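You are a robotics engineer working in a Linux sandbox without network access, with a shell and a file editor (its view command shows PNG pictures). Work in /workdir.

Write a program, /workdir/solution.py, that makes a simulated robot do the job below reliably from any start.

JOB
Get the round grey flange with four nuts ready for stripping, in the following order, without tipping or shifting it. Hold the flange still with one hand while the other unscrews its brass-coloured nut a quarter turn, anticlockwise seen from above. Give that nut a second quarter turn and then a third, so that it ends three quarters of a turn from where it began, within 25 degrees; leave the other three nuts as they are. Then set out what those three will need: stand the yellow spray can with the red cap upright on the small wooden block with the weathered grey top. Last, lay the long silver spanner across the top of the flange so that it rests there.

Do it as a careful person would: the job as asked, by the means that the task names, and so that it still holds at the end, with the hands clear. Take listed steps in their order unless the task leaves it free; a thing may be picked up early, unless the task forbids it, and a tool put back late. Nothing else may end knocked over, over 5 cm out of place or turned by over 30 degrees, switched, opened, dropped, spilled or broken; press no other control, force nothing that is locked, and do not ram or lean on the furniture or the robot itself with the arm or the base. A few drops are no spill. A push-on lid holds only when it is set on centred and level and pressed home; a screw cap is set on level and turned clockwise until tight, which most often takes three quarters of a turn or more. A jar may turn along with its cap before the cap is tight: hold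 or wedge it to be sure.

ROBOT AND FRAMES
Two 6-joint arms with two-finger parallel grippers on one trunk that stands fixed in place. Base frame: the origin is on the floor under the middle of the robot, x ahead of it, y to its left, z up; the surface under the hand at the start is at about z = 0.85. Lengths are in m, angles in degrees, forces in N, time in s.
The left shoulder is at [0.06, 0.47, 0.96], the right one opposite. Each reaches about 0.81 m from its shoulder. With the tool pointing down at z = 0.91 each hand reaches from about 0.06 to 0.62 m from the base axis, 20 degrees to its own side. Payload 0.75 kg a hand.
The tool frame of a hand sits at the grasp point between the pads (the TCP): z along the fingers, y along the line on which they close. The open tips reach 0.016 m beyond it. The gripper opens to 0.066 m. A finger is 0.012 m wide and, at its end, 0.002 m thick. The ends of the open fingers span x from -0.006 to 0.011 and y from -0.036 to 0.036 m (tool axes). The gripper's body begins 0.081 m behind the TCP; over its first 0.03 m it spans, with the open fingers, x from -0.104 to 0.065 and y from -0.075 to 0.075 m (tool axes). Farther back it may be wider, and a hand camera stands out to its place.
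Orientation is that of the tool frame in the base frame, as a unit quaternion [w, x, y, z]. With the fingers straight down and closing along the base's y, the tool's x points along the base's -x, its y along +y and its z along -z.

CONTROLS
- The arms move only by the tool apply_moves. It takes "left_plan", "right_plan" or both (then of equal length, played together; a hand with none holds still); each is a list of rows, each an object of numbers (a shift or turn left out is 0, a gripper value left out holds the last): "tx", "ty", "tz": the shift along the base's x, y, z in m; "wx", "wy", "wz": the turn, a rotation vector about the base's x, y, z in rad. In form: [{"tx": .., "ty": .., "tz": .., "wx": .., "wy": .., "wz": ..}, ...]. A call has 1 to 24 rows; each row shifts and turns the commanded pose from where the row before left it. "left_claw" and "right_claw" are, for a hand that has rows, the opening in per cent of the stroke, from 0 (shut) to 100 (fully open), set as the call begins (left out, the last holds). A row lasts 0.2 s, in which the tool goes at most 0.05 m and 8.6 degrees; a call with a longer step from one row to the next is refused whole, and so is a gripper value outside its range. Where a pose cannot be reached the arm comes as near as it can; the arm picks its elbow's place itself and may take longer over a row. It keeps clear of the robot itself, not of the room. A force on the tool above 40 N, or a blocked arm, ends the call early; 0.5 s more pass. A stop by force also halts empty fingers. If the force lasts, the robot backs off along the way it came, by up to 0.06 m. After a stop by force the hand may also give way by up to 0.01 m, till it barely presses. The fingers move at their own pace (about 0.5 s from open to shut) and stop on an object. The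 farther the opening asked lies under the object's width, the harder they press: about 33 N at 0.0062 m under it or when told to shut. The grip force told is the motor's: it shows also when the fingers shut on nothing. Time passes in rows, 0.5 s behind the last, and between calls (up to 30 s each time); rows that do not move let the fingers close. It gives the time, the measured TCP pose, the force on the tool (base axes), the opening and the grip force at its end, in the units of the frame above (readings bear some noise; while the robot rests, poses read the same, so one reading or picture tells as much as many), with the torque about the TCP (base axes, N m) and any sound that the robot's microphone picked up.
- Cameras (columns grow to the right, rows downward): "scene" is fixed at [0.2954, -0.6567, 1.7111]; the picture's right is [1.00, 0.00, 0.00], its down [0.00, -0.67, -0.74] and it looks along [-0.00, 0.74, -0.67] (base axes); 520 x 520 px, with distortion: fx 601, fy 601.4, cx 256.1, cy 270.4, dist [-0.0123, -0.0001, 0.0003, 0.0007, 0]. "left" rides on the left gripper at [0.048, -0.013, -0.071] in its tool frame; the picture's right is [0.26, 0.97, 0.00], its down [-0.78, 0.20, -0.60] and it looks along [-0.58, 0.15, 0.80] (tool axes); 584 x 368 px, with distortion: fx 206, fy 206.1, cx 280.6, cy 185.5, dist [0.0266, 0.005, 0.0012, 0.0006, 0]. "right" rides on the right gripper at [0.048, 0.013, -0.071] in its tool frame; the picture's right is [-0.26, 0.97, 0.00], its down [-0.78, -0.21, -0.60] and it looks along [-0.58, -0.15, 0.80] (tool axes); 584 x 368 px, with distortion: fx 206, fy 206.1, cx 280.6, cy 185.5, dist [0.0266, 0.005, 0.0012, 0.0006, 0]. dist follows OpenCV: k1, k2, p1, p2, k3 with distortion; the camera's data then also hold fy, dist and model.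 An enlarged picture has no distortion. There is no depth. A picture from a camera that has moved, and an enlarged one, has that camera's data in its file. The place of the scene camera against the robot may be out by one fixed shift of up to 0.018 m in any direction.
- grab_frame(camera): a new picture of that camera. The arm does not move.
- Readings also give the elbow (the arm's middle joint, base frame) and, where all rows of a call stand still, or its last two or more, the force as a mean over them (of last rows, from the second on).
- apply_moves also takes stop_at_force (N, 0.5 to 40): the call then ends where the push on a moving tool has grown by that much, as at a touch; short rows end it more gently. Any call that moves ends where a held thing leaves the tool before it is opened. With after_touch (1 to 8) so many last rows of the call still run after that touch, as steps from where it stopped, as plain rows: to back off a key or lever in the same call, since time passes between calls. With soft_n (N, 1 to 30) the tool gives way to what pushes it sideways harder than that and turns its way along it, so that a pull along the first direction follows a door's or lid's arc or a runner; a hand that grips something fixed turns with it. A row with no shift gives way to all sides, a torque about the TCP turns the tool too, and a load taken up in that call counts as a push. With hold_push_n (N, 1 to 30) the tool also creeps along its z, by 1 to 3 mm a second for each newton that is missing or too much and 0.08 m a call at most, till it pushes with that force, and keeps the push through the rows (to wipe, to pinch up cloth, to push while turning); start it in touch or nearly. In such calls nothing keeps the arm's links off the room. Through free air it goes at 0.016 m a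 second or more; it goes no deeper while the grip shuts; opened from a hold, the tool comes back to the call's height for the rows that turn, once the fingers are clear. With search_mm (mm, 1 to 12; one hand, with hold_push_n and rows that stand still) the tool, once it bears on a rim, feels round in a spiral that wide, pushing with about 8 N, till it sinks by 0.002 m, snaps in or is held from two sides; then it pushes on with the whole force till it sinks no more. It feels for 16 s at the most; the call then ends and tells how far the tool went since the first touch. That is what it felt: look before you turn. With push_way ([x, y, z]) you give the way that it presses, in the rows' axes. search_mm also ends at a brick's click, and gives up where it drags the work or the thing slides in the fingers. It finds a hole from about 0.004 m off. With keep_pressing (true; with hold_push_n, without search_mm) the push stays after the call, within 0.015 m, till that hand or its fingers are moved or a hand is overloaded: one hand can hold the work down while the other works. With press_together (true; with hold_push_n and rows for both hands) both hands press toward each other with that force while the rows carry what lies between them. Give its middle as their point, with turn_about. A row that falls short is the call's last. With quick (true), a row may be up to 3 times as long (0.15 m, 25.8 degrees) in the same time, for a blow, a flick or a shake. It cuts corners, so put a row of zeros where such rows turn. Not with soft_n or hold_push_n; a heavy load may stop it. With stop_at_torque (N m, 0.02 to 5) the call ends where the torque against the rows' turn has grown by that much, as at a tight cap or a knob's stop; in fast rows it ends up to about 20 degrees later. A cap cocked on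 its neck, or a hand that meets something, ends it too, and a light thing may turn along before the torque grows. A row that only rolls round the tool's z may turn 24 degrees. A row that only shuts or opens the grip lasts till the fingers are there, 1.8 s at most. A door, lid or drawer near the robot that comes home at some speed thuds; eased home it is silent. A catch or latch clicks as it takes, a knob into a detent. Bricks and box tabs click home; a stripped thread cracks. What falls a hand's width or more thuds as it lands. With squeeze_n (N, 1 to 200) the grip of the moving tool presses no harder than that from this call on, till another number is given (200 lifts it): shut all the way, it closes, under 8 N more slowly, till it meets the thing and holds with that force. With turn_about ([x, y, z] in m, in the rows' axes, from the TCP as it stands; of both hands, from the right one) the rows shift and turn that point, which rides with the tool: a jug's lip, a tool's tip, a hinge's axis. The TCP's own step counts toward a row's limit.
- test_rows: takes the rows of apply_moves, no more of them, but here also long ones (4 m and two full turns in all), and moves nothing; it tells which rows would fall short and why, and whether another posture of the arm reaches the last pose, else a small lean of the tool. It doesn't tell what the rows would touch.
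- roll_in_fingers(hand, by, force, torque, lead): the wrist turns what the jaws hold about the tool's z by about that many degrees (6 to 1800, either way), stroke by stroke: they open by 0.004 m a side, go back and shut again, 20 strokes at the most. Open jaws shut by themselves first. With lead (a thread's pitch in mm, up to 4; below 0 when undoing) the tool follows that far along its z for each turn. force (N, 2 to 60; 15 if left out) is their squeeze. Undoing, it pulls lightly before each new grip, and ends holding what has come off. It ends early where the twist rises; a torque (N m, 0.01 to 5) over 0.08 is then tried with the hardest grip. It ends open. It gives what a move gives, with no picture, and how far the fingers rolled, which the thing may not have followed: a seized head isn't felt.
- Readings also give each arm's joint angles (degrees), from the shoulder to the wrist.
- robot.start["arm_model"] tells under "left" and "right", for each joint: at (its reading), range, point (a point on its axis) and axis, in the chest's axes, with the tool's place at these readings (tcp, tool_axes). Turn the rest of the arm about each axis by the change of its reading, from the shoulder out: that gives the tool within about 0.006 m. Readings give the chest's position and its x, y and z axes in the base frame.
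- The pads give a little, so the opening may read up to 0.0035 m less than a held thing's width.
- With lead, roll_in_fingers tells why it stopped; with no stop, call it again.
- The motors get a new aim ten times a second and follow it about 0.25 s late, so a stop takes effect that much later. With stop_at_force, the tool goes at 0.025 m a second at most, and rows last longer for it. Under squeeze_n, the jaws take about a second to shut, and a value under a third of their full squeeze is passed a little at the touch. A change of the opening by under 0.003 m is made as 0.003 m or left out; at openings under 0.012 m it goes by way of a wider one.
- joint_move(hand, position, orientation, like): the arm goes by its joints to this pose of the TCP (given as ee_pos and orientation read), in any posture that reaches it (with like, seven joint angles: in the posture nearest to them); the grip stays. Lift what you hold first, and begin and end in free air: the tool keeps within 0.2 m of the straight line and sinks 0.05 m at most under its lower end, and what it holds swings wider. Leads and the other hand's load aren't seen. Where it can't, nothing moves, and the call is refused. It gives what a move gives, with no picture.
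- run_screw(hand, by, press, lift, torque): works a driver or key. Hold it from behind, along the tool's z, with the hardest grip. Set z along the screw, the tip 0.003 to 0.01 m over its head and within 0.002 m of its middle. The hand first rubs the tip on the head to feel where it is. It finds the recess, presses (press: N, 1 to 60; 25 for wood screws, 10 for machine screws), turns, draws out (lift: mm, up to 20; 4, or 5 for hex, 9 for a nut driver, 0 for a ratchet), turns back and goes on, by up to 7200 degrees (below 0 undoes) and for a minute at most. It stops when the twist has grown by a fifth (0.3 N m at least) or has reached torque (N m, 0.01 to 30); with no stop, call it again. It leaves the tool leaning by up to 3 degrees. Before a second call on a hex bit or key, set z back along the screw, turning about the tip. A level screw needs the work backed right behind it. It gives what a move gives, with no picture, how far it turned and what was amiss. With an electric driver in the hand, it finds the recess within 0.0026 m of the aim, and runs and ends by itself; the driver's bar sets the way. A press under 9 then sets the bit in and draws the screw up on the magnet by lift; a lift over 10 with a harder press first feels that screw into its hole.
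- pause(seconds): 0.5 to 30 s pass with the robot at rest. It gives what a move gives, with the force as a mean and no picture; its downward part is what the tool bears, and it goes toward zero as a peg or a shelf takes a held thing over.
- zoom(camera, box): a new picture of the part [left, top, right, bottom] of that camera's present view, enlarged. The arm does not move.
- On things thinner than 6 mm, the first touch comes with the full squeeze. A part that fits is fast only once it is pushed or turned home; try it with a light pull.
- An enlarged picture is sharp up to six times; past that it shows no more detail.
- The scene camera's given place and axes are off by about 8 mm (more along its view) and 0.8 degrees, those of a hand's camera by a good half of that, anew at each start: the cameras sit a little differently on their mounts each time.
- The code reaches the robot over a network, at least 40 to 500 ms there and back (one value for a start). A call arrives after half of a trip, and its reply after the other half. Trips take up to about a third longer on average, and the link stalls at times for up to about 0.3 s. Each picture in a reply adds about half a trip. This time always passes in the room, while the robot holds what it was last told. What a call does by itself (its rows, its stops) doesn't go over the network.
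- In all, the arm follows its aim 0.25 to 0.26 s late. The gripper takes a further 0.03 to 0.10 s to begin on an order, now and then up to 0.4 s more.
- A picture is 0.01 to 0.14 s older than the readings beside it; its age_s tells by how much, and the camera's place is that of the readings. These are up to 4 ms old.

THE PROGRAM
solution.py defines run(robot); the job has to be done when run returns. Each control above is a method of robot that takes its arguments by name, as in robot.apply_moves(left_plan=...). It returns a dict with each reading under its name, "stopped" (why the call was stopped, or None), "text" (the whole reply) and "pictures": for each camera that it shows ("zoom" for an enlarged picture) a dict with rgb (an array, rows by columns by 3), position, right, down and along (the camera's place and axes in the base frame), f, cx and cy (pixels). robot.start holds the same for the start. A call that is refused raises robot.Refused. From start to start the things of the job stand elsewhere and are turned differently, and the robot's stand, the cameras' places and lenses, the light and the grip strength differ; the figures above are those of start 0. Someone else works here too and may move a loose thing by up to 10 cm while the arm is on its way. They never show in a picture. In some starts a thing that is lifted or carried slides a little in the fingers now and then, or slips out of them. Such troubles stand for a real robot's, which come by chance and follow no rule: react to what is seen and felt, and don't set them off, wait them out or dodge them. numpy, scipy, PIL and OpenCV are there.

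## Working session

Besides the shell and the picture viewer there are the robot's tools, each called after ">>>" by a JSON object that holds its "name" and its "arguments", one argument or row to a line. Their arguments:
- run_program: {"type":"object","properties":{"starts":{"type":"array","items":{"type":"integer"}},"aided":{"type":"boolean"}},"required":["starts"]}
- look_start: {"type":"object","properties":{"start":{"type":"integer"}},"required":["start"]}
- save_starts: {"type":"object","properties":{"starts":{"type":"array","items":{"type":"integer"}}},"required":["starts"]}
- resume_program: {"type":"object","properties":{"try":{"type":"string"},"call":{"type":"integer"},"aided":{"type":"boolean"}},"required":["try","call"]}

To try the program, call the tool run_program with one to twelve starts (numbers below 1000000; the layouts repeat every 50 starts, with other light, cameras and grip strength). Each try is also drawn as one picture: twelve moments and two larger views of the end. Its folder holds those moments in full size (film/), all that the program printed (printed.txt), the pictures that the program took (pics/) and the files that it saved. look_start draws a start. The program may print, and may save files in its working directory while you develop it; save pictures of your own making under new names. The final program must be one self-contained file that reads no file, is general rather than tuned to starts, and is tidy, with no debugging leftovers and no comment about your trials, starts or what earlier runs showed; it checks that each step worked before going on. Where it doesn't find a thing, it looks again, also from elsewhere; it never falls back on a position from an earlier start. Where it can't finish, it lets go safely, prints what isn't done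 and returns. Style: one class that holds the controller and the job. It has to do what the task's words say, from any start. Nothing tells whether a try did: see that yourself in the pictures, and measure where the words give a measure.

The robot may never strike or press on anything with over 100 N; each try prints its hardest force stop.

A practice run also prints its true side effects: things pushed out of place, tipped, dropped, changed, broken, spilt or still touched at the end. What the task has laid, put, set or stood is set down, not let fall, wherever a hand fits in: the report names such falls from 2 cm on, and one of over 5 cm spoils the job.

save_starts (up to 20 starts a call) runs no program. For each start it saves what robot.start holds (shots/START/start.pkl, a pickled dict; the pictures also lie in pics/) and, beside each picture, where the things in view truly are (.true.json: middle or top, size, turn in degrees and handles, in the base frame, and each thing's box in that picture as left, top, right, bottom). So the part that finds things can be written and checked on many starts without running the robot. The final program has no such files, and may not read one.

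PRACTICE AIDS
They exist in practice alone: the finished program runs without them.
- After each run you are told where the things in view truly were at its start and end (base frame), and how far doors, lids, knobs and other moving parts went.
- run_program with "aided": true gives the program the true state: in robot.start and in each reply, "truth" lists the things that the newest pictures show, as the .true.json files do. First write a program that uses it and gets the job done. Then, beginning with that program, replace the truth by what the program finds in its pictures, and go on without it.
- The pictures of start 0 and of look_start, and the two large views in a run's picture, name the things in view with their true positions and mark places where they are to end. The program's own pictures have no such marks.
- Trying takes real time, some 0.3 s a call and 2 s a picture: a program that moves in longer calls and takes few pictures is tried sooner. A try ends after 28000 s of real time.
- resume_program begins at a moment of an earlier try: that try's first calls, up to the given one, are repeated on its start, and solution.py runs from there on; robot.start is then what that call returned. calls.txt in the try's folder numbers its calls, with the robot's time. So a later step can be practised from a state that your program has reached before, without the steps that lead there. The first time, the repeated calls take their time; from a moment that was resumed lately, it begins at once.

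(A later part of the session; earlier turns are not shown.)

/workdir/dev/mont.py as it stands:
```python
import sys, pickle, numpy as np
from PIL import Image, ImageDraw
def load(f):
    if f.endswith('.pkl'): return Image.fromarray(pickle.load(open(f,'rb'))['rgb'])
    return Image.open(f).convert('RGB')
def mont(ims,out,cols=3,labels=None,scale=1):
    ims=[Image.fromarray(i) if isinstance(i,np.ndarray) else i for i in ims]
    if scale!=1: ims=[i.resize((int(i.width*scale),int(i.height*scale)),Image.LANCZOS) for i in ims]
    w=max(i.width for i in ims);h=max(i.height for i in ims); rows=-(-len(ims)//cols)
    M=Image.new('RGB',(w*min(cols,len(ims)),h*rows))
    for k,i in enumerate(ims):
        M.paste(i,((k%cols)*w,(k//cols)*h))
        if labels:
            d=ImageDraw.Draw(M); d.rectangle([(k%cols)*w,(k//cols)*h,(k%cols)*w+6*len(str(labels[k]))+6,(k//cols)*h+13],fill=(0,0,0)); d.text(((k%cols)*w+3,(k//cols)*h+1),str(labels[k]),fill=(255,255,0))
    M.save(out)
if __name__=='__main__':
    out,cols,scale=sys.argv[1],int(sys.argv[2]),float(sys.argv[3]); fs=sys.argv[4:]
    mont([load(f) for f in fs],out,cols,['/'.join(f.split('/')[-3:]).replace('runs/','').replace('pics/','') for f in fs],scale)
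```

```bash
cd /workdir && sed -E 's/p-goal \[[^]]*\] //; s/ oFz.* oz [0-9.]+//; s/ M \[[^]]*\]//' runs/008_start21/log.txt | cut -c1-200
```

```text
#1 t1.4 L n4  [0.296  0.1945 1.1839] p-aim [-1.3  0.9  1.4] rot [-0.2  0.   0. ] F [-10.4, 14.4, -17.2] gap 66.1 0.0 
#2 t3.1 R n9  [ 0.2811 -0.0696  1.1545] p-aim [ -0.6  -1.2 -28.1] rot [ 0.9 -0.6  0.1] F [-10.9, -19.8, -16.6] gap 66.1 0.0 
    right hand out of reach, approached as far as the arm can: row 5 (row 5: joint 5 at its end (1 is at the shoulder); short by 0.01 m and 0.0 degrees)
===== left ([0.545 0.19  1.   ] yaw 150.0 tilt 165.0) 0.05103806370295927
#3 t7.4 L n18  [0.5408 0.1916 0.9968] p-aim [-4.2  1.6 -3.2] rot [-0.4  1.2 -0.3] F [-21.7, 11.2, -5.5] gap 66.1 0.1 
--  0 1
#4 t8.3 L n1  [0.5414 0.1922 0.9972] p-aim [-3.6  2.2 -2.8] rot [-0.3  1.  -0.2] F [-17.3, 9.9, -5.0] gap 66.1 0.1 
#5 t9.1 L n1  [0.5416 0.1921 0.9973] p-aim [-3.4  2.1 -2.7] rot [-0.3  1.  -0.2] F [-16.4, 9.2, -3.1] gap 66.1 0.0 
#6 t10.0 L n1  [0.5417 0.192  0.9974] p-aim [-3.3  2.  -2.6] rot [-0.3  1.  -0.2] F [-15.3, 8.9, -3.5] gap 66.1 0.1 
--  0.035 2
#7 t11.1 L n2  [0.5429 0.1917 1.0317] p-aim [-2.1  1.7 -3.3] rot [-0.4  0.7 -0.1] F [-23.7, 14.2, -10.8] gap 66.1 0.1 
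#8 t11.9 L n1  [0.5431 0.1917 1.0319] p-aim [-1.9  1.7 -3.1] rot [-0.4  0.7 -0.1] F [-23.8, 13.4, -10.5] gap 66.1 0.1 
#9 t12.8 L n1  [0.5432 0.1917 1.0321] p-aim [-1.8  1.7 -2.9] rot [-0.4  0.7 -0.1] F [-21.7, 12.5, -9.0] gap 66.1 0.1 
#10 t13.7 L n1  [0.5433 0.1917 1.0322] p-aim [-1.7  1.7 -2.8] rot [-0.4  0.7 -0.1] F [-20.2, 11.0, -8.6] gap 66.1 0.1 
--  -0.035 2
#11 t14.7 L n2  [0.5441 0.1909 0.9914] p-aim [-0.9  0.9 -8.6] rot [-0.   1.3 -0.2] F [15.4, -9.4, 6.3] gap 66.1 0.1 
#12 t15.6 L n1  [0.5441 0.1912 0.9905] p-aim [-0.9  1.2 -9.5] rot [ 0.   1.4 -0.2] F [15.9, -8.2, 5.9] gap 66.1 0.1 
#13 t16.5 L n1  [0.5441 0.1913 0.9904] p-aim [-0.9  1.3 -9.6] rot [ 0.   1.4 -0.2] F [14.3, -8.3, 6.2] gap 66.1 0.2 
#14 t17.4 L n1  [0.544  0.1914 0.9903] p-aim [-1.   1.4 -9.7] rot [ 0.   1.4 -0.2] F [13.1, -8.6, 5.1] gap 66.1 0.2 
--  0.035 12
#15 t20.4 L n12  [0.5429 0.1921 1.0299] p-aim [-2.1  2.1 -5.1] rot [-0.2  0.9 -0.2] F [-22.6, 14.1, -10.5] gap 66.1 0.1 
#16 t21.3 L n1  [0.543  0.192  1.0303] p-aim [-2.   2.  -4.7] rot [-0.3  0.8 -0.2] F [-20.9, 12.3, -9.1] gap 66.1 0.0 
--  -0.035 12
#17 t24.4 L n12  [0.5446 0.1906 0.9918] p-aim [-0.4  0.6 -8.2] rot [-0.   1.2 -0.1] F [15.4, -8.9, 8.0] gap 66.1 0.0 
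#18 t25.2 L n1  [0.5445 0.1907 0.9915] p-aim [-0.5  0.7 -8.5] rot [-0.   1.2 -0.1] F [14.0, -8.9, 6.6] gap 66.1 0.1 
--  0.035 2
#19 t26.3 L n2  [0.5431 0.192  1.03  ] p-aim [-1.9  2.  -5. ] rot [-0.3  0.8 -0.2] F [-21.8, 12.6, -10.5] gap 66.1 0.1 
#20 t33.0 L n0 {'seconds': 6} [0.5435 0.1914 1.0314] p-aim [-1.5  1.4 -3.6] rot [-0.4  0.7 -0.2] F [-13.2, 7.7, -6.9] gap 66.1 0.1 
#20 t33.0 R n0 {'seconds': 6} [ 0.2821 -0.068   1.1535] p-aim [  0.4   0.4 -29.1] rot [ 1.1 -0.6  0.1] F [-2.5, -4.7, -4.9] gap 66.1 0.1 
--  0 1
#21 t33.8 L n1  [0.5436 0.1914 1.0314] p-aim [-1.4  1.4 -3.6] rot [-0.4  0.7 -0.2] F [-12.9, 8.9, -5.0] gap 66.1 0.0 
--  -0.035 2
#22 t34.9 L n2  [0.5447 0.1903 0.9925] p-aim [-0.3  0.3 -7.5] rot [-0.1  1.2 -0.4] F [15.3, -8.4, 6.7] gap 66.1 0.0 
--  0 20
#23 t39.6 L n20  [0.5445 0.1908 0.9913] p-aim [-0.5  0.8 -8.7] rot [ 0.   1.3 -0.3] F [9.8, -5.7, 4.2] gap 66.1 0.0 
--  0.003 1
#24 t40.4 L n1  [0.5441 0.191  0.9912] p-aim [ -0.9   1.  -11.8] rot [ 0.   1.4 -0.3] F [-1.8, 1.0, -3.3] gap 66.1 0.0 
--  0.003 1
#25 t41.3 L n1  [0.5432 0.1913 0.9929] p-aim [ -1.8   1.3 -13.1] rot [ 0.1  1.5 -0.2] F [-15.1, 7.7, -8.3] gap 66.1 0.1 
--  0.003 1
#26 t42.2 L n1  [0.5435 0.191  0.9975] p-aim [ -1.5   1.  -11.5] rot [ 0.   1.4 -0.2] F [-15.5, 8.6, -9.4] gap 66.1 0.1 
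--  0.003 1
#27 t43.1 L n1  [0.5435 0.1911 1.0007] p-aim [ -1.5   1.1 -11.3] rot [ 0.   1.4 -0.2] F [-15.1, 8.2, -8.7] gap 66.1 0.1 
--  0.003 1
#28 t44.0 L n1  [0.5435 0.1912 1.0051] p-aim [-1.5  1.2 -9.9] rot [ 0.   1.4 -0.2] F [-16.0, 10.3, -9.7] gap 66.1 0.0 
--  0.003 1
#29 t44.8 L n1  [0.5432 0.1913 1.0077] p-aim [ -1.8   1.3 -10.3] rot [ 0.   1.4 -0.2] F [-17.2, 10.4, -9.6] gap 66.1 0.1 
--  -0.003 1
#30 t45.7 L n1  [0.5437 0.191  1.0081] p-aim [-1.3  1.  -6.9] rot [-0.   1.2 -0.3] F [7.3, -3.5, 3.4] gap 66.1 0.0 
--  -0.003 1
#31 t46.6 L n1  [0.5448 0.1905 1.0067] p-aim [-0.2  0.5 -5.3] rot [-0.2  1.  -0.2] F [13.7, -7.3, 6.7] gap 66.1 0.1 
--  -0.003 1
#32 t47.5 L n1  [0.5449 0.1905 1.0022] p-aim [-0.1  0.5 -6.8] rot [-0.2  1.  -0.2] F [13.7, -7.7, 8.0] gap 66.1 0.0 
--  -0.003 1
#33 t48.3 L n1  [0.5443 0.1908 0.9982] p-aim [-0.7  0.8 -7.8] rot [-0.1  1.2 -0.2] F [15.8, -8.7, 8.1] gap 66.1 0.1 
--  -0.003 1
#34 t49.2 L n1  [0.5442 0.1907 0.994 ] p-aim [-0.8  0.7 -9. ] rot [ 0.   1.3 -0.3] F [16.8, -9.8, 7.2] gap 66.1 0.1 
--  -0.003 1
#35 t50.1 L n1  [0.544  0.1907 0.9913] p-aim [-1.   0.7 -8.7] rot [ 0.   1.3 -0.3] F [16.1, -8.6, 6.8] gap 66.1 0.0 
#36 t51.3 L n1 {'left_claw': 0.0} [0.5439 0.1908 0.9911] p-aim [-1.1  0.8 -8.9] rot [ 0.   1.3 -0.3] F [13.2, -7.4, 4.8] gap 0.0 20.2 
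--  0.035 2
#37 t52.4 L n2  [0.5429 0.1919 1.0302] p-aim [-2.1  1.9 -4.8] rot [-0.2  1.  -0.3] F [-22.1, 12.0, -10.3] gap 0.0 19.9 
#38 t53.3 L n1  [0.543  0.1918 1.0314] p-aim [-2.   1.8 -3.6] rot [-0.3  0.9 -0.4] F [-22.1, 11.9, -10.8] gap 0.0 19.8 
#39 t54.1 L n1  [0.5431 0.1918 1.0315] p-aim [-1.9  1.8 -3.5] rot [-0.3  0.9 -0.4] F [-19.8, 11.6, -10.2] gap 0.0 20.2 
--  -0.035 2
#40 t55.2 L n2  [0.5445 0.1906 0.9924] p-aim [-0.5  0.6 -7.6] rot [-0.1  1.2 -0.2] F [15.6, -9.8, 7.4] gap 0.0 19.9 
#41 t56.1 L n1  [0.5444 0.1906 0.9917] p-aim [-0.6  0.6 -8.3] rot [-0.   1.3 -0.2] F [15.3, -8.8, 5.9] gap 0.0 19.4 
#42 t57.0 L n1  [0.5443 0.1907 0.9915] p-aim [-0.7  0.7 -8.5] rot [-0.   1.3 -0.2] F [13.7, -7.6, 6.2] gap 0.0 19.2 
#43 t58.3 L n1 {'left_claw': 100.0} [0.5442 0.1909 0.9908] p-aim [-0.8  0.9 -9.2] rot [-0.   1.3 -0.2] F [11.1, -6.6, 3.6] gap 65.8 0.1 
--  0.035 2
#44 t59.4 L n2  [0.543 0.192 1.029] p-aim [-2.  2. -6.] rot [-0.2  0.9 -0.2] F [-21.3, 11.3, -10.5] gap 65.8 0.1 
#45 t60.2 L n1  [0.543  0.192  1.0297] p-aim [-2.   2.  -5.3] rot [-0.2  0.9 -0.2] F [-20.8, 12.4, -10.4] gap 65.8 0.0 
#46 t61.1 L n1  [0.5431 0.1919 1.0299] p-aim [-1.9  1.9 -5.1] rot [-0.2  0.9 -0.2] F [-19.8, 11.5, -9.5] gap 65.8 0.1 
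--  -0.035 2
#47 t62.2 L n2  [0.5442 0.1906 0.9908] p-aim [-0.8  0.6 -9.2] rot [ 0.   1.3 -0.3] F [17.7, -9.5, 6.5] gap 65.8 0.0 
#48 t63.1 L n1  [0.544  0.1908 0.9899] p-aim [ -1.    0.8 -10.1] rot [ 0.   1.3 -0.3] F [16.6, -10.1, 6.3] gap 65.8 0.0 
#49 t64.0 L n1  [0.544  0.1909 0.9898] p-aim [ -1.    0.9 -10.2] rot [ 0.   1.3 -0.3] F [15.0, -7.7, 6.3] gap 65.8 0.0 
#50 t68.0 L n17  [0.364  0.4703 1.1942] p-aim [ 4.   0.3 -5.8] rot [-0.8  1.5 -0.2] F [-2.4, -0.3, -10.5] gap 65.8 0.0 
===== right ([0.5485 0.1122 1.    ] yaw -130.0 tilt 125.0) -0.010555963781328281
#51 t73.6 R n24  [0.37   0.0028 1.0632] p-aim [ -3.2  -4.1 -28.4] rot [-11.1  37.6 -22.2] F [1.3, 3.2, 6.4] gap 66.1 0.0 
#52 t79.1 R n24  [0.4992 0.0766 0.978 ] p-aim [ -4.8  -4.6 -37.8] rot [-1.4  8.7 -1.7] F [-17.1, -19.0, -2.2] gap 66.1 0.0 
#53 t81.7 R n10  [0.5452 0.108  0.9614] p-aim [ -3.3  -4.2 -38.6] rot [0.3 1.  1.5] F [-17.9, -21.4, -2.4] gap 66.1 0.0 
--  0 1
#54 t82.6 R n1  [0.5453 0.108  0.9616] p-aim [ -3.2  -4.2 -38.4] rot [0.3 1.  1.5] F [-17.4, -20.9, -1.7] gap 66.1 0.0 
#55 t83.5 R n1  [0.5454 0.108  0.9617] p-aim [ -3.1  -4.2 -38.3] rot [0.3 1.  1.5] F [-15.8, -18.2, -1.4] gap 66.1 0.2 
#56 t84.4 R n1  [0.5454 0.108  0.9617] p-aim [ -3.1  -4.2 -38.3] rot [0.3 1.  1.5] F [-15.6, -17.3, -0.2] gap 66.1 0.0 
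--  0.035 2
#57 t85.2 R n2  [0.5447 0.1079 0.9684] p-aim [ -3.8  -4.3 -66.6] rot [0.1 1.2 1.5] F [-8.9, -10.6, -0.1] gap 66.1 0.0 
    right hand out of reach, approached as far as the arm can: row 1 (row 1: the arm is stretched; short by 0.007 m and 0.0 degrees)
#58 t86.1 R n1  [0.5447 0.1078 0.9685] p-aim [ -3.8  -4.4 -66.5] rot [0.1 1.2 1.5] F [-8.9, -9.0, -0.1] gap 66.1 0.0 
#59 t87.0 R n1  [0.5448 0.1078 0.9686] p-aim [ -3.7  -4.4 -66.4] rot [0.1 1.2 1.5] F [-7.8, -8.9, -0.8] gap 66.1 0.0 
#60 t87.9 R n1  [0.5449 0.1078 0.9687] p-aim [ -3.6  -4.4 -66.3] rot [0.1 1.2 1.5] F [-7.7, -8.2, 0.3] gap 66.1 0.1 
--  -0.035 2
#61 t89.4 R n2  [0.5449 0.1071 0.9136] p-aim [ -3.6  -5.1 -86.4] rot [-1.2  1.5  1.7] F [-17.7, -21.1, -2.7] gap 66.1 0.0 stopped in row 2 (right hand): the force on the tool passed its limit at 40 N 
    stops so far: 1, the hardest at 40 N | stopped in row 2 (right hand): the force on the tool passed its limit at 40 N (the readings are from after the stop); the commanded pose is now the measured 
#62 t90.3 R n1  [0.545  0.1071 0.9138] p-aim [0.1 0.  0.2] rot [0. 0. 0.] F [-9.7, -10.9, -1.8] gap 66.1 0.1 
    stops so far: 1, the hardest at 40 N
#63 t91.4 R n1  [0.545  0.1072 0.914 ] p-aim [0.1 0.1 0.4] rot [0. 0. 0.] F [-8.6, -10.0, 0.1] gap 66.1 0.2 
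    stops so far: 1, the hardest at 40 N
#64 t92.3 R n1  [0.545  0.1072 0.9141] p-aim [0.1 0.1 0.5] rot [ 0.   0.  -0.1] F [-6.7, -9.8, -0.5] gap 66.1 0.1 
    stops so far: 1, the hardest at 40 N
--  0.035 12
#65 t95.5 R n12  [0.5453 0.1082 0.9573] p-aim [0.4 1.1 8.7] rot [ 0.6 -0.5 -0.1] F [-13.2, -16.3, -0.3] gap 66.1 0.0 
    stops so far: 1, the hardest at 40 N
#66 t96.4 R n1  [0.5453 0.1083 0.9574] p-aim [0.4 1.2 8.8] rot [ 0.5 -0.5  0. ] F [-12.3, -13.0, -0.3] gap 66.1 0.0 
    stops so far: 1, the hardest at 40 N
--  -0.035 12
#67 t99.5 R n12  [0.5443 0.1087 0.9046] p-aim [-0.6  1.6 -9. ] rot [-0.6  0.1  0.3] F [20.9, 25.2, 0.3] gap 65.8 0.0 
    stops so far: 1, the hardest at 40 N
#68 t100.4 R n1  [0.5442 0.1087 0.9046] p-aim [-0.7  1.6 -9. ] rot [-0.6  0.1  0.3] F [21.5, 23.9, -1.1] gap 65.8 0.0 
    stops so far: 1, the hardest at 40 N
--  0.035 2
#69 t101.4 R n2  [0.5434 0.1094 0.9547] p-aim [-1.5  2.3  6.1] rot [ 0.3 -0.2  0.1] F [-13.3, -15.3, 0.1] gap 66.1 0.1 
    stops so far: 1, the hardest at 40 N
#70 t108.1 L n0 {'seconds': 6} [0.3626 0.4705 1.1978] p-aim [ 2.6  0.5 -2.2] rot [-0.8  0.9 -0.3] F [1.0, 1.0, 2.1] gap 65.8 0.0 
#70 t108.1 R n0 {'seconds': 6} [0.5443 0.1094 0.958 ] p-aim [-0.6  2.3  9.4] rot [ 0.6 -0.5  0.2] F [-8.2, -8.0, 0.6] gap 66.1 0.1 
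    stops so far: 1, the hardest at 40 N
--  0 1
#71 t109.0 R n1  [0.5443 0.1093 0.9579] p-aim [-0.6  2.2  9.3] rot [ 0.6 -0.5  0.2] F [-6.4, -6.6, 1.2] gap 66.1 0.1 
    stops so far: 1, the hardest at 40 N
--  -0.035 2
#72 t110.0 R n2  [0.5438 0.1087 0.9014] p-aim [ -1.1   1.6 -12.2] rot [-0.8  0.2  0.3] F [24.8, 29.9, -0.5] gap 65.8 0.0 
    stops so far: 1, the hardest at 40 N
--  0 20
#73 t114.7 R n20  [0.5434 0.1088 0.9013] p-aim [ -1.5   1.7 -12.3] rot [-0.7  0.3  0.3] F [18.0, 21.5, -2.3] gap 65.8 0.0 
    stops so far: 1, the hardest at 40 N
--  0.003 1
#74 t115.6 R n1  [0.5432 0.1087 0.9013] p-aim [ -1.7   1.6 -15.3] rot [-0.8  0.3  0.2] F [19.0, 23.0, -3.5] gap 65.8 0.1 
    stops so far: 1, the hardest at 40 N
--  0.003 1
#75 t116.5 R n1  [0.542  0.1081 0.9025] p-aim [ -2.9   1.  -17.1] rot [-1.   0.7  0.3] F [-8.0, -9.1, -6.2] gap 65.8 0.0 
    stops so far: 1, the hardest at 40 N
--  0.003 1
#76 t117.3 R n1  [0.5426 0.1085 0.9111] p-aim [ -2.3   1.4 -11.5] rot [-0.7  0.6  0.3] F [-11.7, -12.5, -4.6] gap 66.1 0.0 
    stops so far: 1, the hardest at 40 N
--  0.003 1
#77 t118.2 R n1  [0.5425 0.1082 0.9112] p-aim [ -2.4   1.1 -14.4] rot [-0.7  0.7  0.3] F [-3.0, -2.7, -5.0] gap 66.1 0.1 
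    stops so far: 1, the hardest at 40 N
--  0.003 1
#78 t119.0 R n1  [0.5422 0.1073 0.9115] p-aim [ -2.7   0.2 -17.1] rot [-0.9  0.8  0.2] F [-8.0, -7.9, -5.3] gap 66.1 0.1 
    stops so far: 1, the hardest at 40 N
--  0.003 1
#79 t119.9 R n1  [0.5432 0.1084 0.9229] p-aim [-1.7  1.3 -8.7] rot [-0.5  0.4  0.2] F [-5.3, -6.4, -3.1] gap 66.1 0.0 
    stops so far: 1, the hardest at 40 N
--  -0.003 1
#80 t120.8 R n1  [0.5434 0.108  0.9201] p-aim [-1.5  0.9 -8.5] rot [-0.5  0.4  0.2] F [-7.0, -7.8, -3.3] gap 66.1 0.0 
    stops so far: 1, the hardest at 40 N
--  -0.003 1
#81 t121.7 R n1  [0.5443 0.1089 0.922 ] p-aim [-0.6  1.8 -3.6] rot [-0.2  0.1 -0. ] F [14.4, 16.2, 1.0] gap 66.1 0.1 
    stops so far: 1, the hardest at 40 N
--  -0.003 1
#82 t122.7 R n1  [0.5437 0.1081 0.9121] p-aim [ -1.2   1.  -10.5] rot [-0.5  0.4 -0.1] F [11.5, 14.1, -1.4] gap 66.1 0.0 
    stops so far: 1, the hardest at 40 N
--  -0.003 1
#83 t123.7 R n1  [0.544  0.1082 0.9118] p-aim [-0.9  1.1 -7.8] rot [-0.4  0.4 -0.1] F [13.5, 17.1, -0.2] gap 66.1 0.1 
    stops so far: 1, the hardest at 40 N
--  -0.003 1
#84 t124.6 R n1  [0.5445 0.1082 0.9101] p-aim [-0.4  1.1 -6.5] rot [-0.3  0.2 -0.1] F [16.2, 19.4, 1.7] gap 66.1 0.0 
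    stops so far: 1, the hardest at 40 N
--  -0.003 1
#85 t125.4 R n1  [0.5439 0.1081 0.9038] p-aim [-1.   1.  -9.8] rot [-0.7  0.2  0.1] F [22.0, 25.5, -0.5] gap 65.8 0.1 
    stops so far: 1, the hardest at 40 N
#86 t126.7 R n1 {'right_claw': 0.0} [0.5427 0.1074 0.9026] p-aim [ -2.2   0.3 -11. ] rot [-0.8  0.8 -0. ] F [-7.8, -8.5, -4.9] gap 0.0 20.6 
    stops so far: 1, the hardest at 40 N
--  0.035 2
#87 t127.8 R n2  [0.5433 0.1095 0.9495] p-aim [-1.6  2.4  0.9] rot [-0.1  0.3  0.2] F [-5.0, -4.8, 1.3] gap 0.0 20.2 
    stops so far: 1, the hardest at 40 N
#88 t128.7 R n1  [0.5439 0.1097 0.9537] p-aim [-1.   2.6  5.1] rot [0.3 0.1 0.2] F [0.4, 0.1, 2.4] gap 0.0 20.2 
    stops so far: 1, the hardest at 40 N
#89 t129.5 R n1  [0.544  0.1097 0.9534] p-aim [-0.9  2.6  4.8] rot [0.3 0.1 0.2] F [-0.4, 0.3, 2.4] gap 0.0 20.1 
    stops so far: 1, the hardest at 40 N
--  -0.035 2
#90 t130.6 R n2  [0.5432 0.107  0.8916] p-aim [ -1.7  -0.1 -22. ] rot [-1.5  1.4 -0.1] F [25.1, 31.1, -4.2] gap 0.0 20.4 
    stops so far: 1, the hardest at 40 N
#91 t132.0 R n1  [0.546  0.1051 0.8911] p-aim [  1.1  -2.  -22.5] rot [-1.4  1.  -0.1] F [16.1, 17.2, 1.8] gap 0.0 0.1 
    stops so far: 1, the hardest at 40 N
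#92 t132.8 R n1  [0.5459 0.1051 0.891 ] p-aim [  1.   -2.  -22.6] rot [-1.4  1.  -0.1] F [15.4, 15.7, 2.6] gap 0.0 0.1 
    stops so far: 1, the hardest at 40 N
#93 t134.1 R n1 {'right_claw': 100.0} [0.5623 0.0897 0.8918] p-aim [ 17.4 -17.4 -21.8] rot [-2.4  0.4 -1.5] F [0.9, -7.4, 0.5] gap 64.4 0.0 
    stops so far: 1, the hardest at 40 N
--  0.035 2
#94 t135.2 R n2  [0.5439 0.1077 0.9349] p-aim [ -1.    0.6 -13.7] rot [-0.9  1.1 -0. ] F [-10.7, -13.5, 0.9] gap 66.1 0.1 
    stops so far: 1, the hardest at 40 N
#95 t136.0 R n1  [0.544  0.108  0.9355] p-aim [ -0.9   0.9 -13.1] rot [-0.9  1.1 -0. ] F [-9.4, -10.8, 2.4] gap 66.1 0.0 
    stops so far: 1, the hardest at 40 N
#96 t136.9 R n1  [0.544  0.1081 0.9356] p-aim [ -0.9   1.  -13. ] rot [-0.8  1.   0. ] F [-9.2, -10.1, 0.8] gap 66.1 0.0 
    stops so far: 1, the hardest at 40 N
--  -0.035 2
#97 t138.0 R n2  [0.544  0.1091 0.9001] p-aim [ -0.9   2.  -13.5] rot [-0.2  1.4 -0.4] F [19.8, 22.7, 5.5] gap 66.1 0.0 
    stops so far: 1, the hardest at 40 N
#98 t138.8 R n1  [0.5439 0.109  0.9001] p-aim [ -1.    1.9 -13.5] rot [-0.   1.4 -0.4] F [19.7, 22.7, 5.5] gap 66.1 0.0 
    stops so far: 1, the hardest at 40 N
#99 t139.7 R n1  [0.5439 0.109  0.9001] p-aim [ -1.    1.9 -13.5] rot [-0.   1.4 -0.4] F [18.2, 21.7, 4.0] gap 66.1 0.0 
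    stops so far: 1, the hardest at 40 N
#100 t145.2 R n24  [ 0.5211 -0.2894  1.0566] p-aim [  3.8   6.2 -18.4] rot [  4.5 -19.3  21. ] F [19.1, 7.9, 4.0] gap 66.1 0.1 
    stops so far: 1, the hardest at 40 N
#101 t148.1 R n11  [ 0.3664 -0.4659  1.1891] p-aim [  6.4   4.1 -10.9] rot [0.3 2.1 0.1] F [1.0, 1.1, -9.6] gap 66.1 0.0 
    stops so far: 1, the hardest at 40 N
```

```bash
cd /workdir && ls runs/003_start6 runs/004_start11 runs/005_start16 | head -70; cat dev/e1.py dev/grid.py
```

```text
runs/003_start6:
block.pkl
calls.txt
can.pkl
film
film.png
flange.pkl
hand0.pkl
hand1.pkl
left_flange.pkl
left_nut.pkl
left_over.pkl
left_shut.pkl
pics
printed.txt
solution.py
spanner.pkl

runs/004_start11:
calls.txt
film
film.png
pics
printed.txt
r0.pkl
r1.pkl
r2.pkl
r3.pkl
s2.pkl
s3.pkl
s4.pkl
solution.py

runs/005_start16:
a0.pkl
a1.pkl
a2.pkl
a4.pkl
calls.txt
film
film.png
g0.pkl
g1.pkl
g2.pkl
g3.pkl
log.txt
pics
printed.txt
solution.py
w0.pkl
w1.pkl
w2.pkl
w4.pkl
def run(robot):
    s=B(robot)
    print(type(robot.start['truth']), str(robot.start['truth'])[:300])
    T=lambda n:np.array(s.truth(n)['centre'])
    f=T('bolted pipe flange')
    z=s.zoom_at('scene',f,.1,'flange'); print({k:(v.shape if k=='rgb' else v) for k,v in z.items()})
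    s.zoom_at('scene',T('rust remover'),.14,'can')
    s.zoom_at('scene',T('bench spanner'),.15,'spanner')
    s.zoom_at('scene',T('weathered block'),.1,'block')
    cam=s.cams['scene']['position']
    P=np.array([.42,.2,1.05])
    r=s.go('left',P,pose_R(0,90)); s.show('left','a'); print(r['text']); print(r.keys(), r['pictures'].keys())
    for i in range(3):
        s.go('left',P,pose_R(0,90)); s.show('left','still')
    v=(P-cam); az=np.degrees(np.arctan2(v[1],v[0])); el=np.degrees(np.arcsin(-v[2]/np.linalg.norm(v)))
    print('az el',az,el)
    # side view: tool y along the view
    for k,roll in enumerate((0,-90)):
        R=pose_R(az,el+90 if False else 90,roll)
        s.go('left',P,pose_R(0,90,roll)); s.show('left','roll')
        s.grab('scene'); s.zoom_at('scene',P+[0,0,.09],.16,f'hand{k}')
    s.go('left',P,pose_R(-30,90)); s.show('left','b')
    s.go('left',f+[-.02,.01,.13],pose_R(-30,80)); s.show('left','c')
    s.grab('left','left_over')
    z=s.zoom_at('left',f+[0,0,.02],.1,'left_flange');print({k:(v.shape if k=='rgb' else v) for k,v in z.items()})
    s.zoom_at('left',T('brass flange nut'),.035,'left_nut')
    s.grip('left',0); s.show('left','shut'); s.grab('left','left_shut')
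    print(s.last['truth'])
import sys; sys.path.insert(0,'dev')
from base import *
from mont import mont
R_=sys.argv[1]; ims=[]
def fk(q,side='left'):
    q=np.radians(q); az=-q[0] if side=='left' else q[0]
    Z=lambda a:Rot.from_euler('z',a).as_matrix();Y=lambda a:Rot.from_euler('y',a).as_matrix();X=lambda a:Rot.from_euler('x',a).as_matrix()
    R=Z(az)@Y(q[1]); p=SH[side]+R@[.06,0,.3]; R=R@Y(q[3]-np.pi/2); p=p+R@[.3,0,0]
    sg=-1 if side=='left' else 1
    R=R@X(sg*q[4])@Y(q[5])@X(sg*q[6]); p=p+R@[.1997,0,0]
    return p,R@np.array([[0,0,1],[0,1,0],[-1,0,0.]])
Q={'0':[70.6, 13.4, 0.0, 88.5, -25.9, 5.1, 74.4],'1':[70.8, 13.5, 0.0, 88.4, -34.3, 4.9, 172.7],'2':[70.8, 13.6, 0.0, 88.1, -27.5, 6.0, -13.5]}
Q['3']=Q['0']
for n,ax in (('g0',1),('g1',0),('g2',0),('g3',1),('a0',1),('a1',0)):
    p=pickle.load(open(f'{R_}/{n}.pkl','rb')); T,R=fk(Q[n[1]]); 
    im=(255*(p['rgb']/255)**.55).astype(np.uint8).copy()
    step=.02 if n[0]=='g' else .05; ext=.2 if n[0]=='g' else .45
    for a in np.arange(-.1,.1001,step):
        q=project(p,[T+R[:,ax]*a+R[:,2]*b for b in(-ext,.02)]).astype(int); cv2.line(im,tuple(map(int,q[0])),tuple(map(int,q[1])),(255,0,0) if abs(a)<1e-6 else (0,200,255),1)
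        cv2.putText(im,'%d'%round(a*1000),tuple(map(int,q[1])),0,.35,(0,0,255),1)
    for b in np.arange(0,-ext-.001,-step):
        q=project(p,[T+R[:,ax]*a+R[:,2]*b for a in(-.1,.1)]).astype(int); cv2.line(im,tuple(map(int,q[0])),tuple(map(int,q[1])),(255,0,0) if abs(b)<1e-6 else (0,200,255),1)
    ims.append(im); sys.stdout.write(f'{T} {p["f"]/np.linalg.norm(T-p["position"])/1000}\n')
mont(ims,'dev/m.png',3)
```

```bash
cd /workdir; ls; wc -l src/*.py dev/*.py; cat src/a_head.py src/b_geom.py
```

```text
dev
pics
runs
shots
solution.py
src
start0
   39 src/a_head.py
   74 src/b_geom.py
  344 src/c_vision.py
  135 src/d_body.py
   59 src/e_plan.py
  174 src/f_job.py
   66 dev/base.py
   33 dev/calib.py
   20 dev/cols.py
   28 dev/e1.py
   26 dev/e2.py
   19 dev/e3.py
   43 dev/e4.py
   37 dev/e5.py
   19 dev/e6.py
   24 dev/grid.py
   49 dev/hooks.py
   17 dev/layouts.py
   19 dev/lib.py
    4 dev/mk.py
   18 dev/mont.py
   11 dev/rect.py
    3 dev/t_can.py
   20 dev/t_dims.py
   24 dev/t_dims2.py
   17 dev/t_nut.py
   20 dev/t_plan.py
   24 dev/t_scene.py
   19 dev/t_skew.py
   36 dev/t_tips.py
 1421 total
"""Ready a bolted flange for stripping.

The right hand holds the flange down while the left turns the brass nut by three
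quarter turns. Then the spray can is stood on the block and the spanner is laid
across the flange.

The scene camera gives the layout. The arms' readings are off by millimetres and
degrees, so each hand looks at a thing with its own camera before it touches it
and aims at the thing as it appears in that arm's own readings.

A pose is a pair (position, rotation matrix) in the base frame. A thing's pose has
its origin on the bench under its middle. Angles are in degrees.
"""
from itertools import product

import cv2
import numpy as np
from scipy.ndimage import gaussian_filter1d
from scipy.optimize import differential_evolution
from scipy.spatial.transform import Rotation

UP = np.array([0.0, 0.0, 1.0])
BENCH_Z = 0.85

# The things of the job (m). The flange's x axis points at the brass nut.
FLANGE_R, BORE_R, FLANGE_H, BOLT_R = 0.075, 0.030, 0.034, 0.054
NUT_FLATS, BRASS_TOP, STUD_R, STUD_TOP = 0.019, 0.0513, 0.0053, 0.056
CAN_R, CAN_H, CAP_R = 0.0312, 0.235, 0.0278
BLOCK = (0.150, 0.070, 0.040)
BEAM, NAIL_TOP = (0.420, 0.090, 0.070), 0.102
SPANNER_L, SPANNER_W, SPANNER_H = 0.268, 0.0147, 0.0065
TOP = dict(flange=FLANGE_H, block=BLOCK[2], beam=BEAM[2], spanner=SPANNER_H, can=CAN_H)

# The robot (m).
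HANDS = ("left", "right")
SHOULDER = dict(left=np.array([0.06, 0.47, 0.96]), right=np.array([0.06, -0.47, 0.96]))
UPPER_ARM, FOREARM, WRIST_TO_TCP = 0.3059, 0.300, 0.1997
MAX_DROOP = np.radians(81.3)
FULL_GAP, TIP_Z = 0.066, 0.0156


# ------------------------------------------------------------------ geometry

def turn(axis, degrees):
    """Rotation matrix of a turn about a unit axis."""
    return Rotation.from_rotvec(np.radians(degrees) * np.asarray(axis, float)).as_matrix()


def rotvec(matrix):
    return Rotation.from_matrix(matrix).as_rotvec()


def swing_between(a, b):
    """Rotation vector of the shortest turn from one unit vector to another."""
    axis = np.cross(a, b)
    sine = np.linalg.norm(axis)
    return axis * np.arctan2(sine, a @ b) / max(sine, 1e-12)


def heading(vector):
    return float(np.degrees(np.arctan2(vector[1], vector[0])))


def bearing(degrees):
    """Level unit vector with this heading."""
    return np.array([np.cos(np.radians(degrees)), np.sin(np.radians(degrees)), 0.0])


def wrap(degrees, period=360.0):
    return (degrees + period / 2) % period - period / 2


def level_distance(a, b):
    return float(np.hypot(a[0] - b[0], a[1] - b[1]))


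def tool_axes(yaw, pitch, roll=0.0):
    """Tool orientation; the fingers point level at pitch 0 and straight down at 90."""
    down = np.diag([-1.0, 1.0, -1.0])
    return turn(UP, yaw) @ turn([0, 1, 0], pitch - 90) @ down @ turn(UP, roll)


def on_bench(x, y, yaw=0.0):
    return np.array([x, y, BENCH_Z]), turn(UP, yaw)


def place(pose, points):
    """Points given in a pose's own frame, in the frame that the pose is given in."""
    return pose[0] + np.asarray(points, float) @ pose[1].T


def local(pose, points):
    return (np.asarray(points, float) - pose[0]) @ pose[1]


def yaw_of(pose):
    return heading(pose[1][:, 0])


def tilt_of(pose):
    return float(np.degrees(np.arccos(np.clip(pose[1][2, 2], -1, 1))))


def compose(outer, inner):
    return place(outer, inner[0]), outer[1] @ inner[1]


def relative(frame, pose):
    return local(frame, pose[0]), frame[1].T @ pose[1]


def shifted(pose, by):
    return pose[0] + by, pose[1]
```

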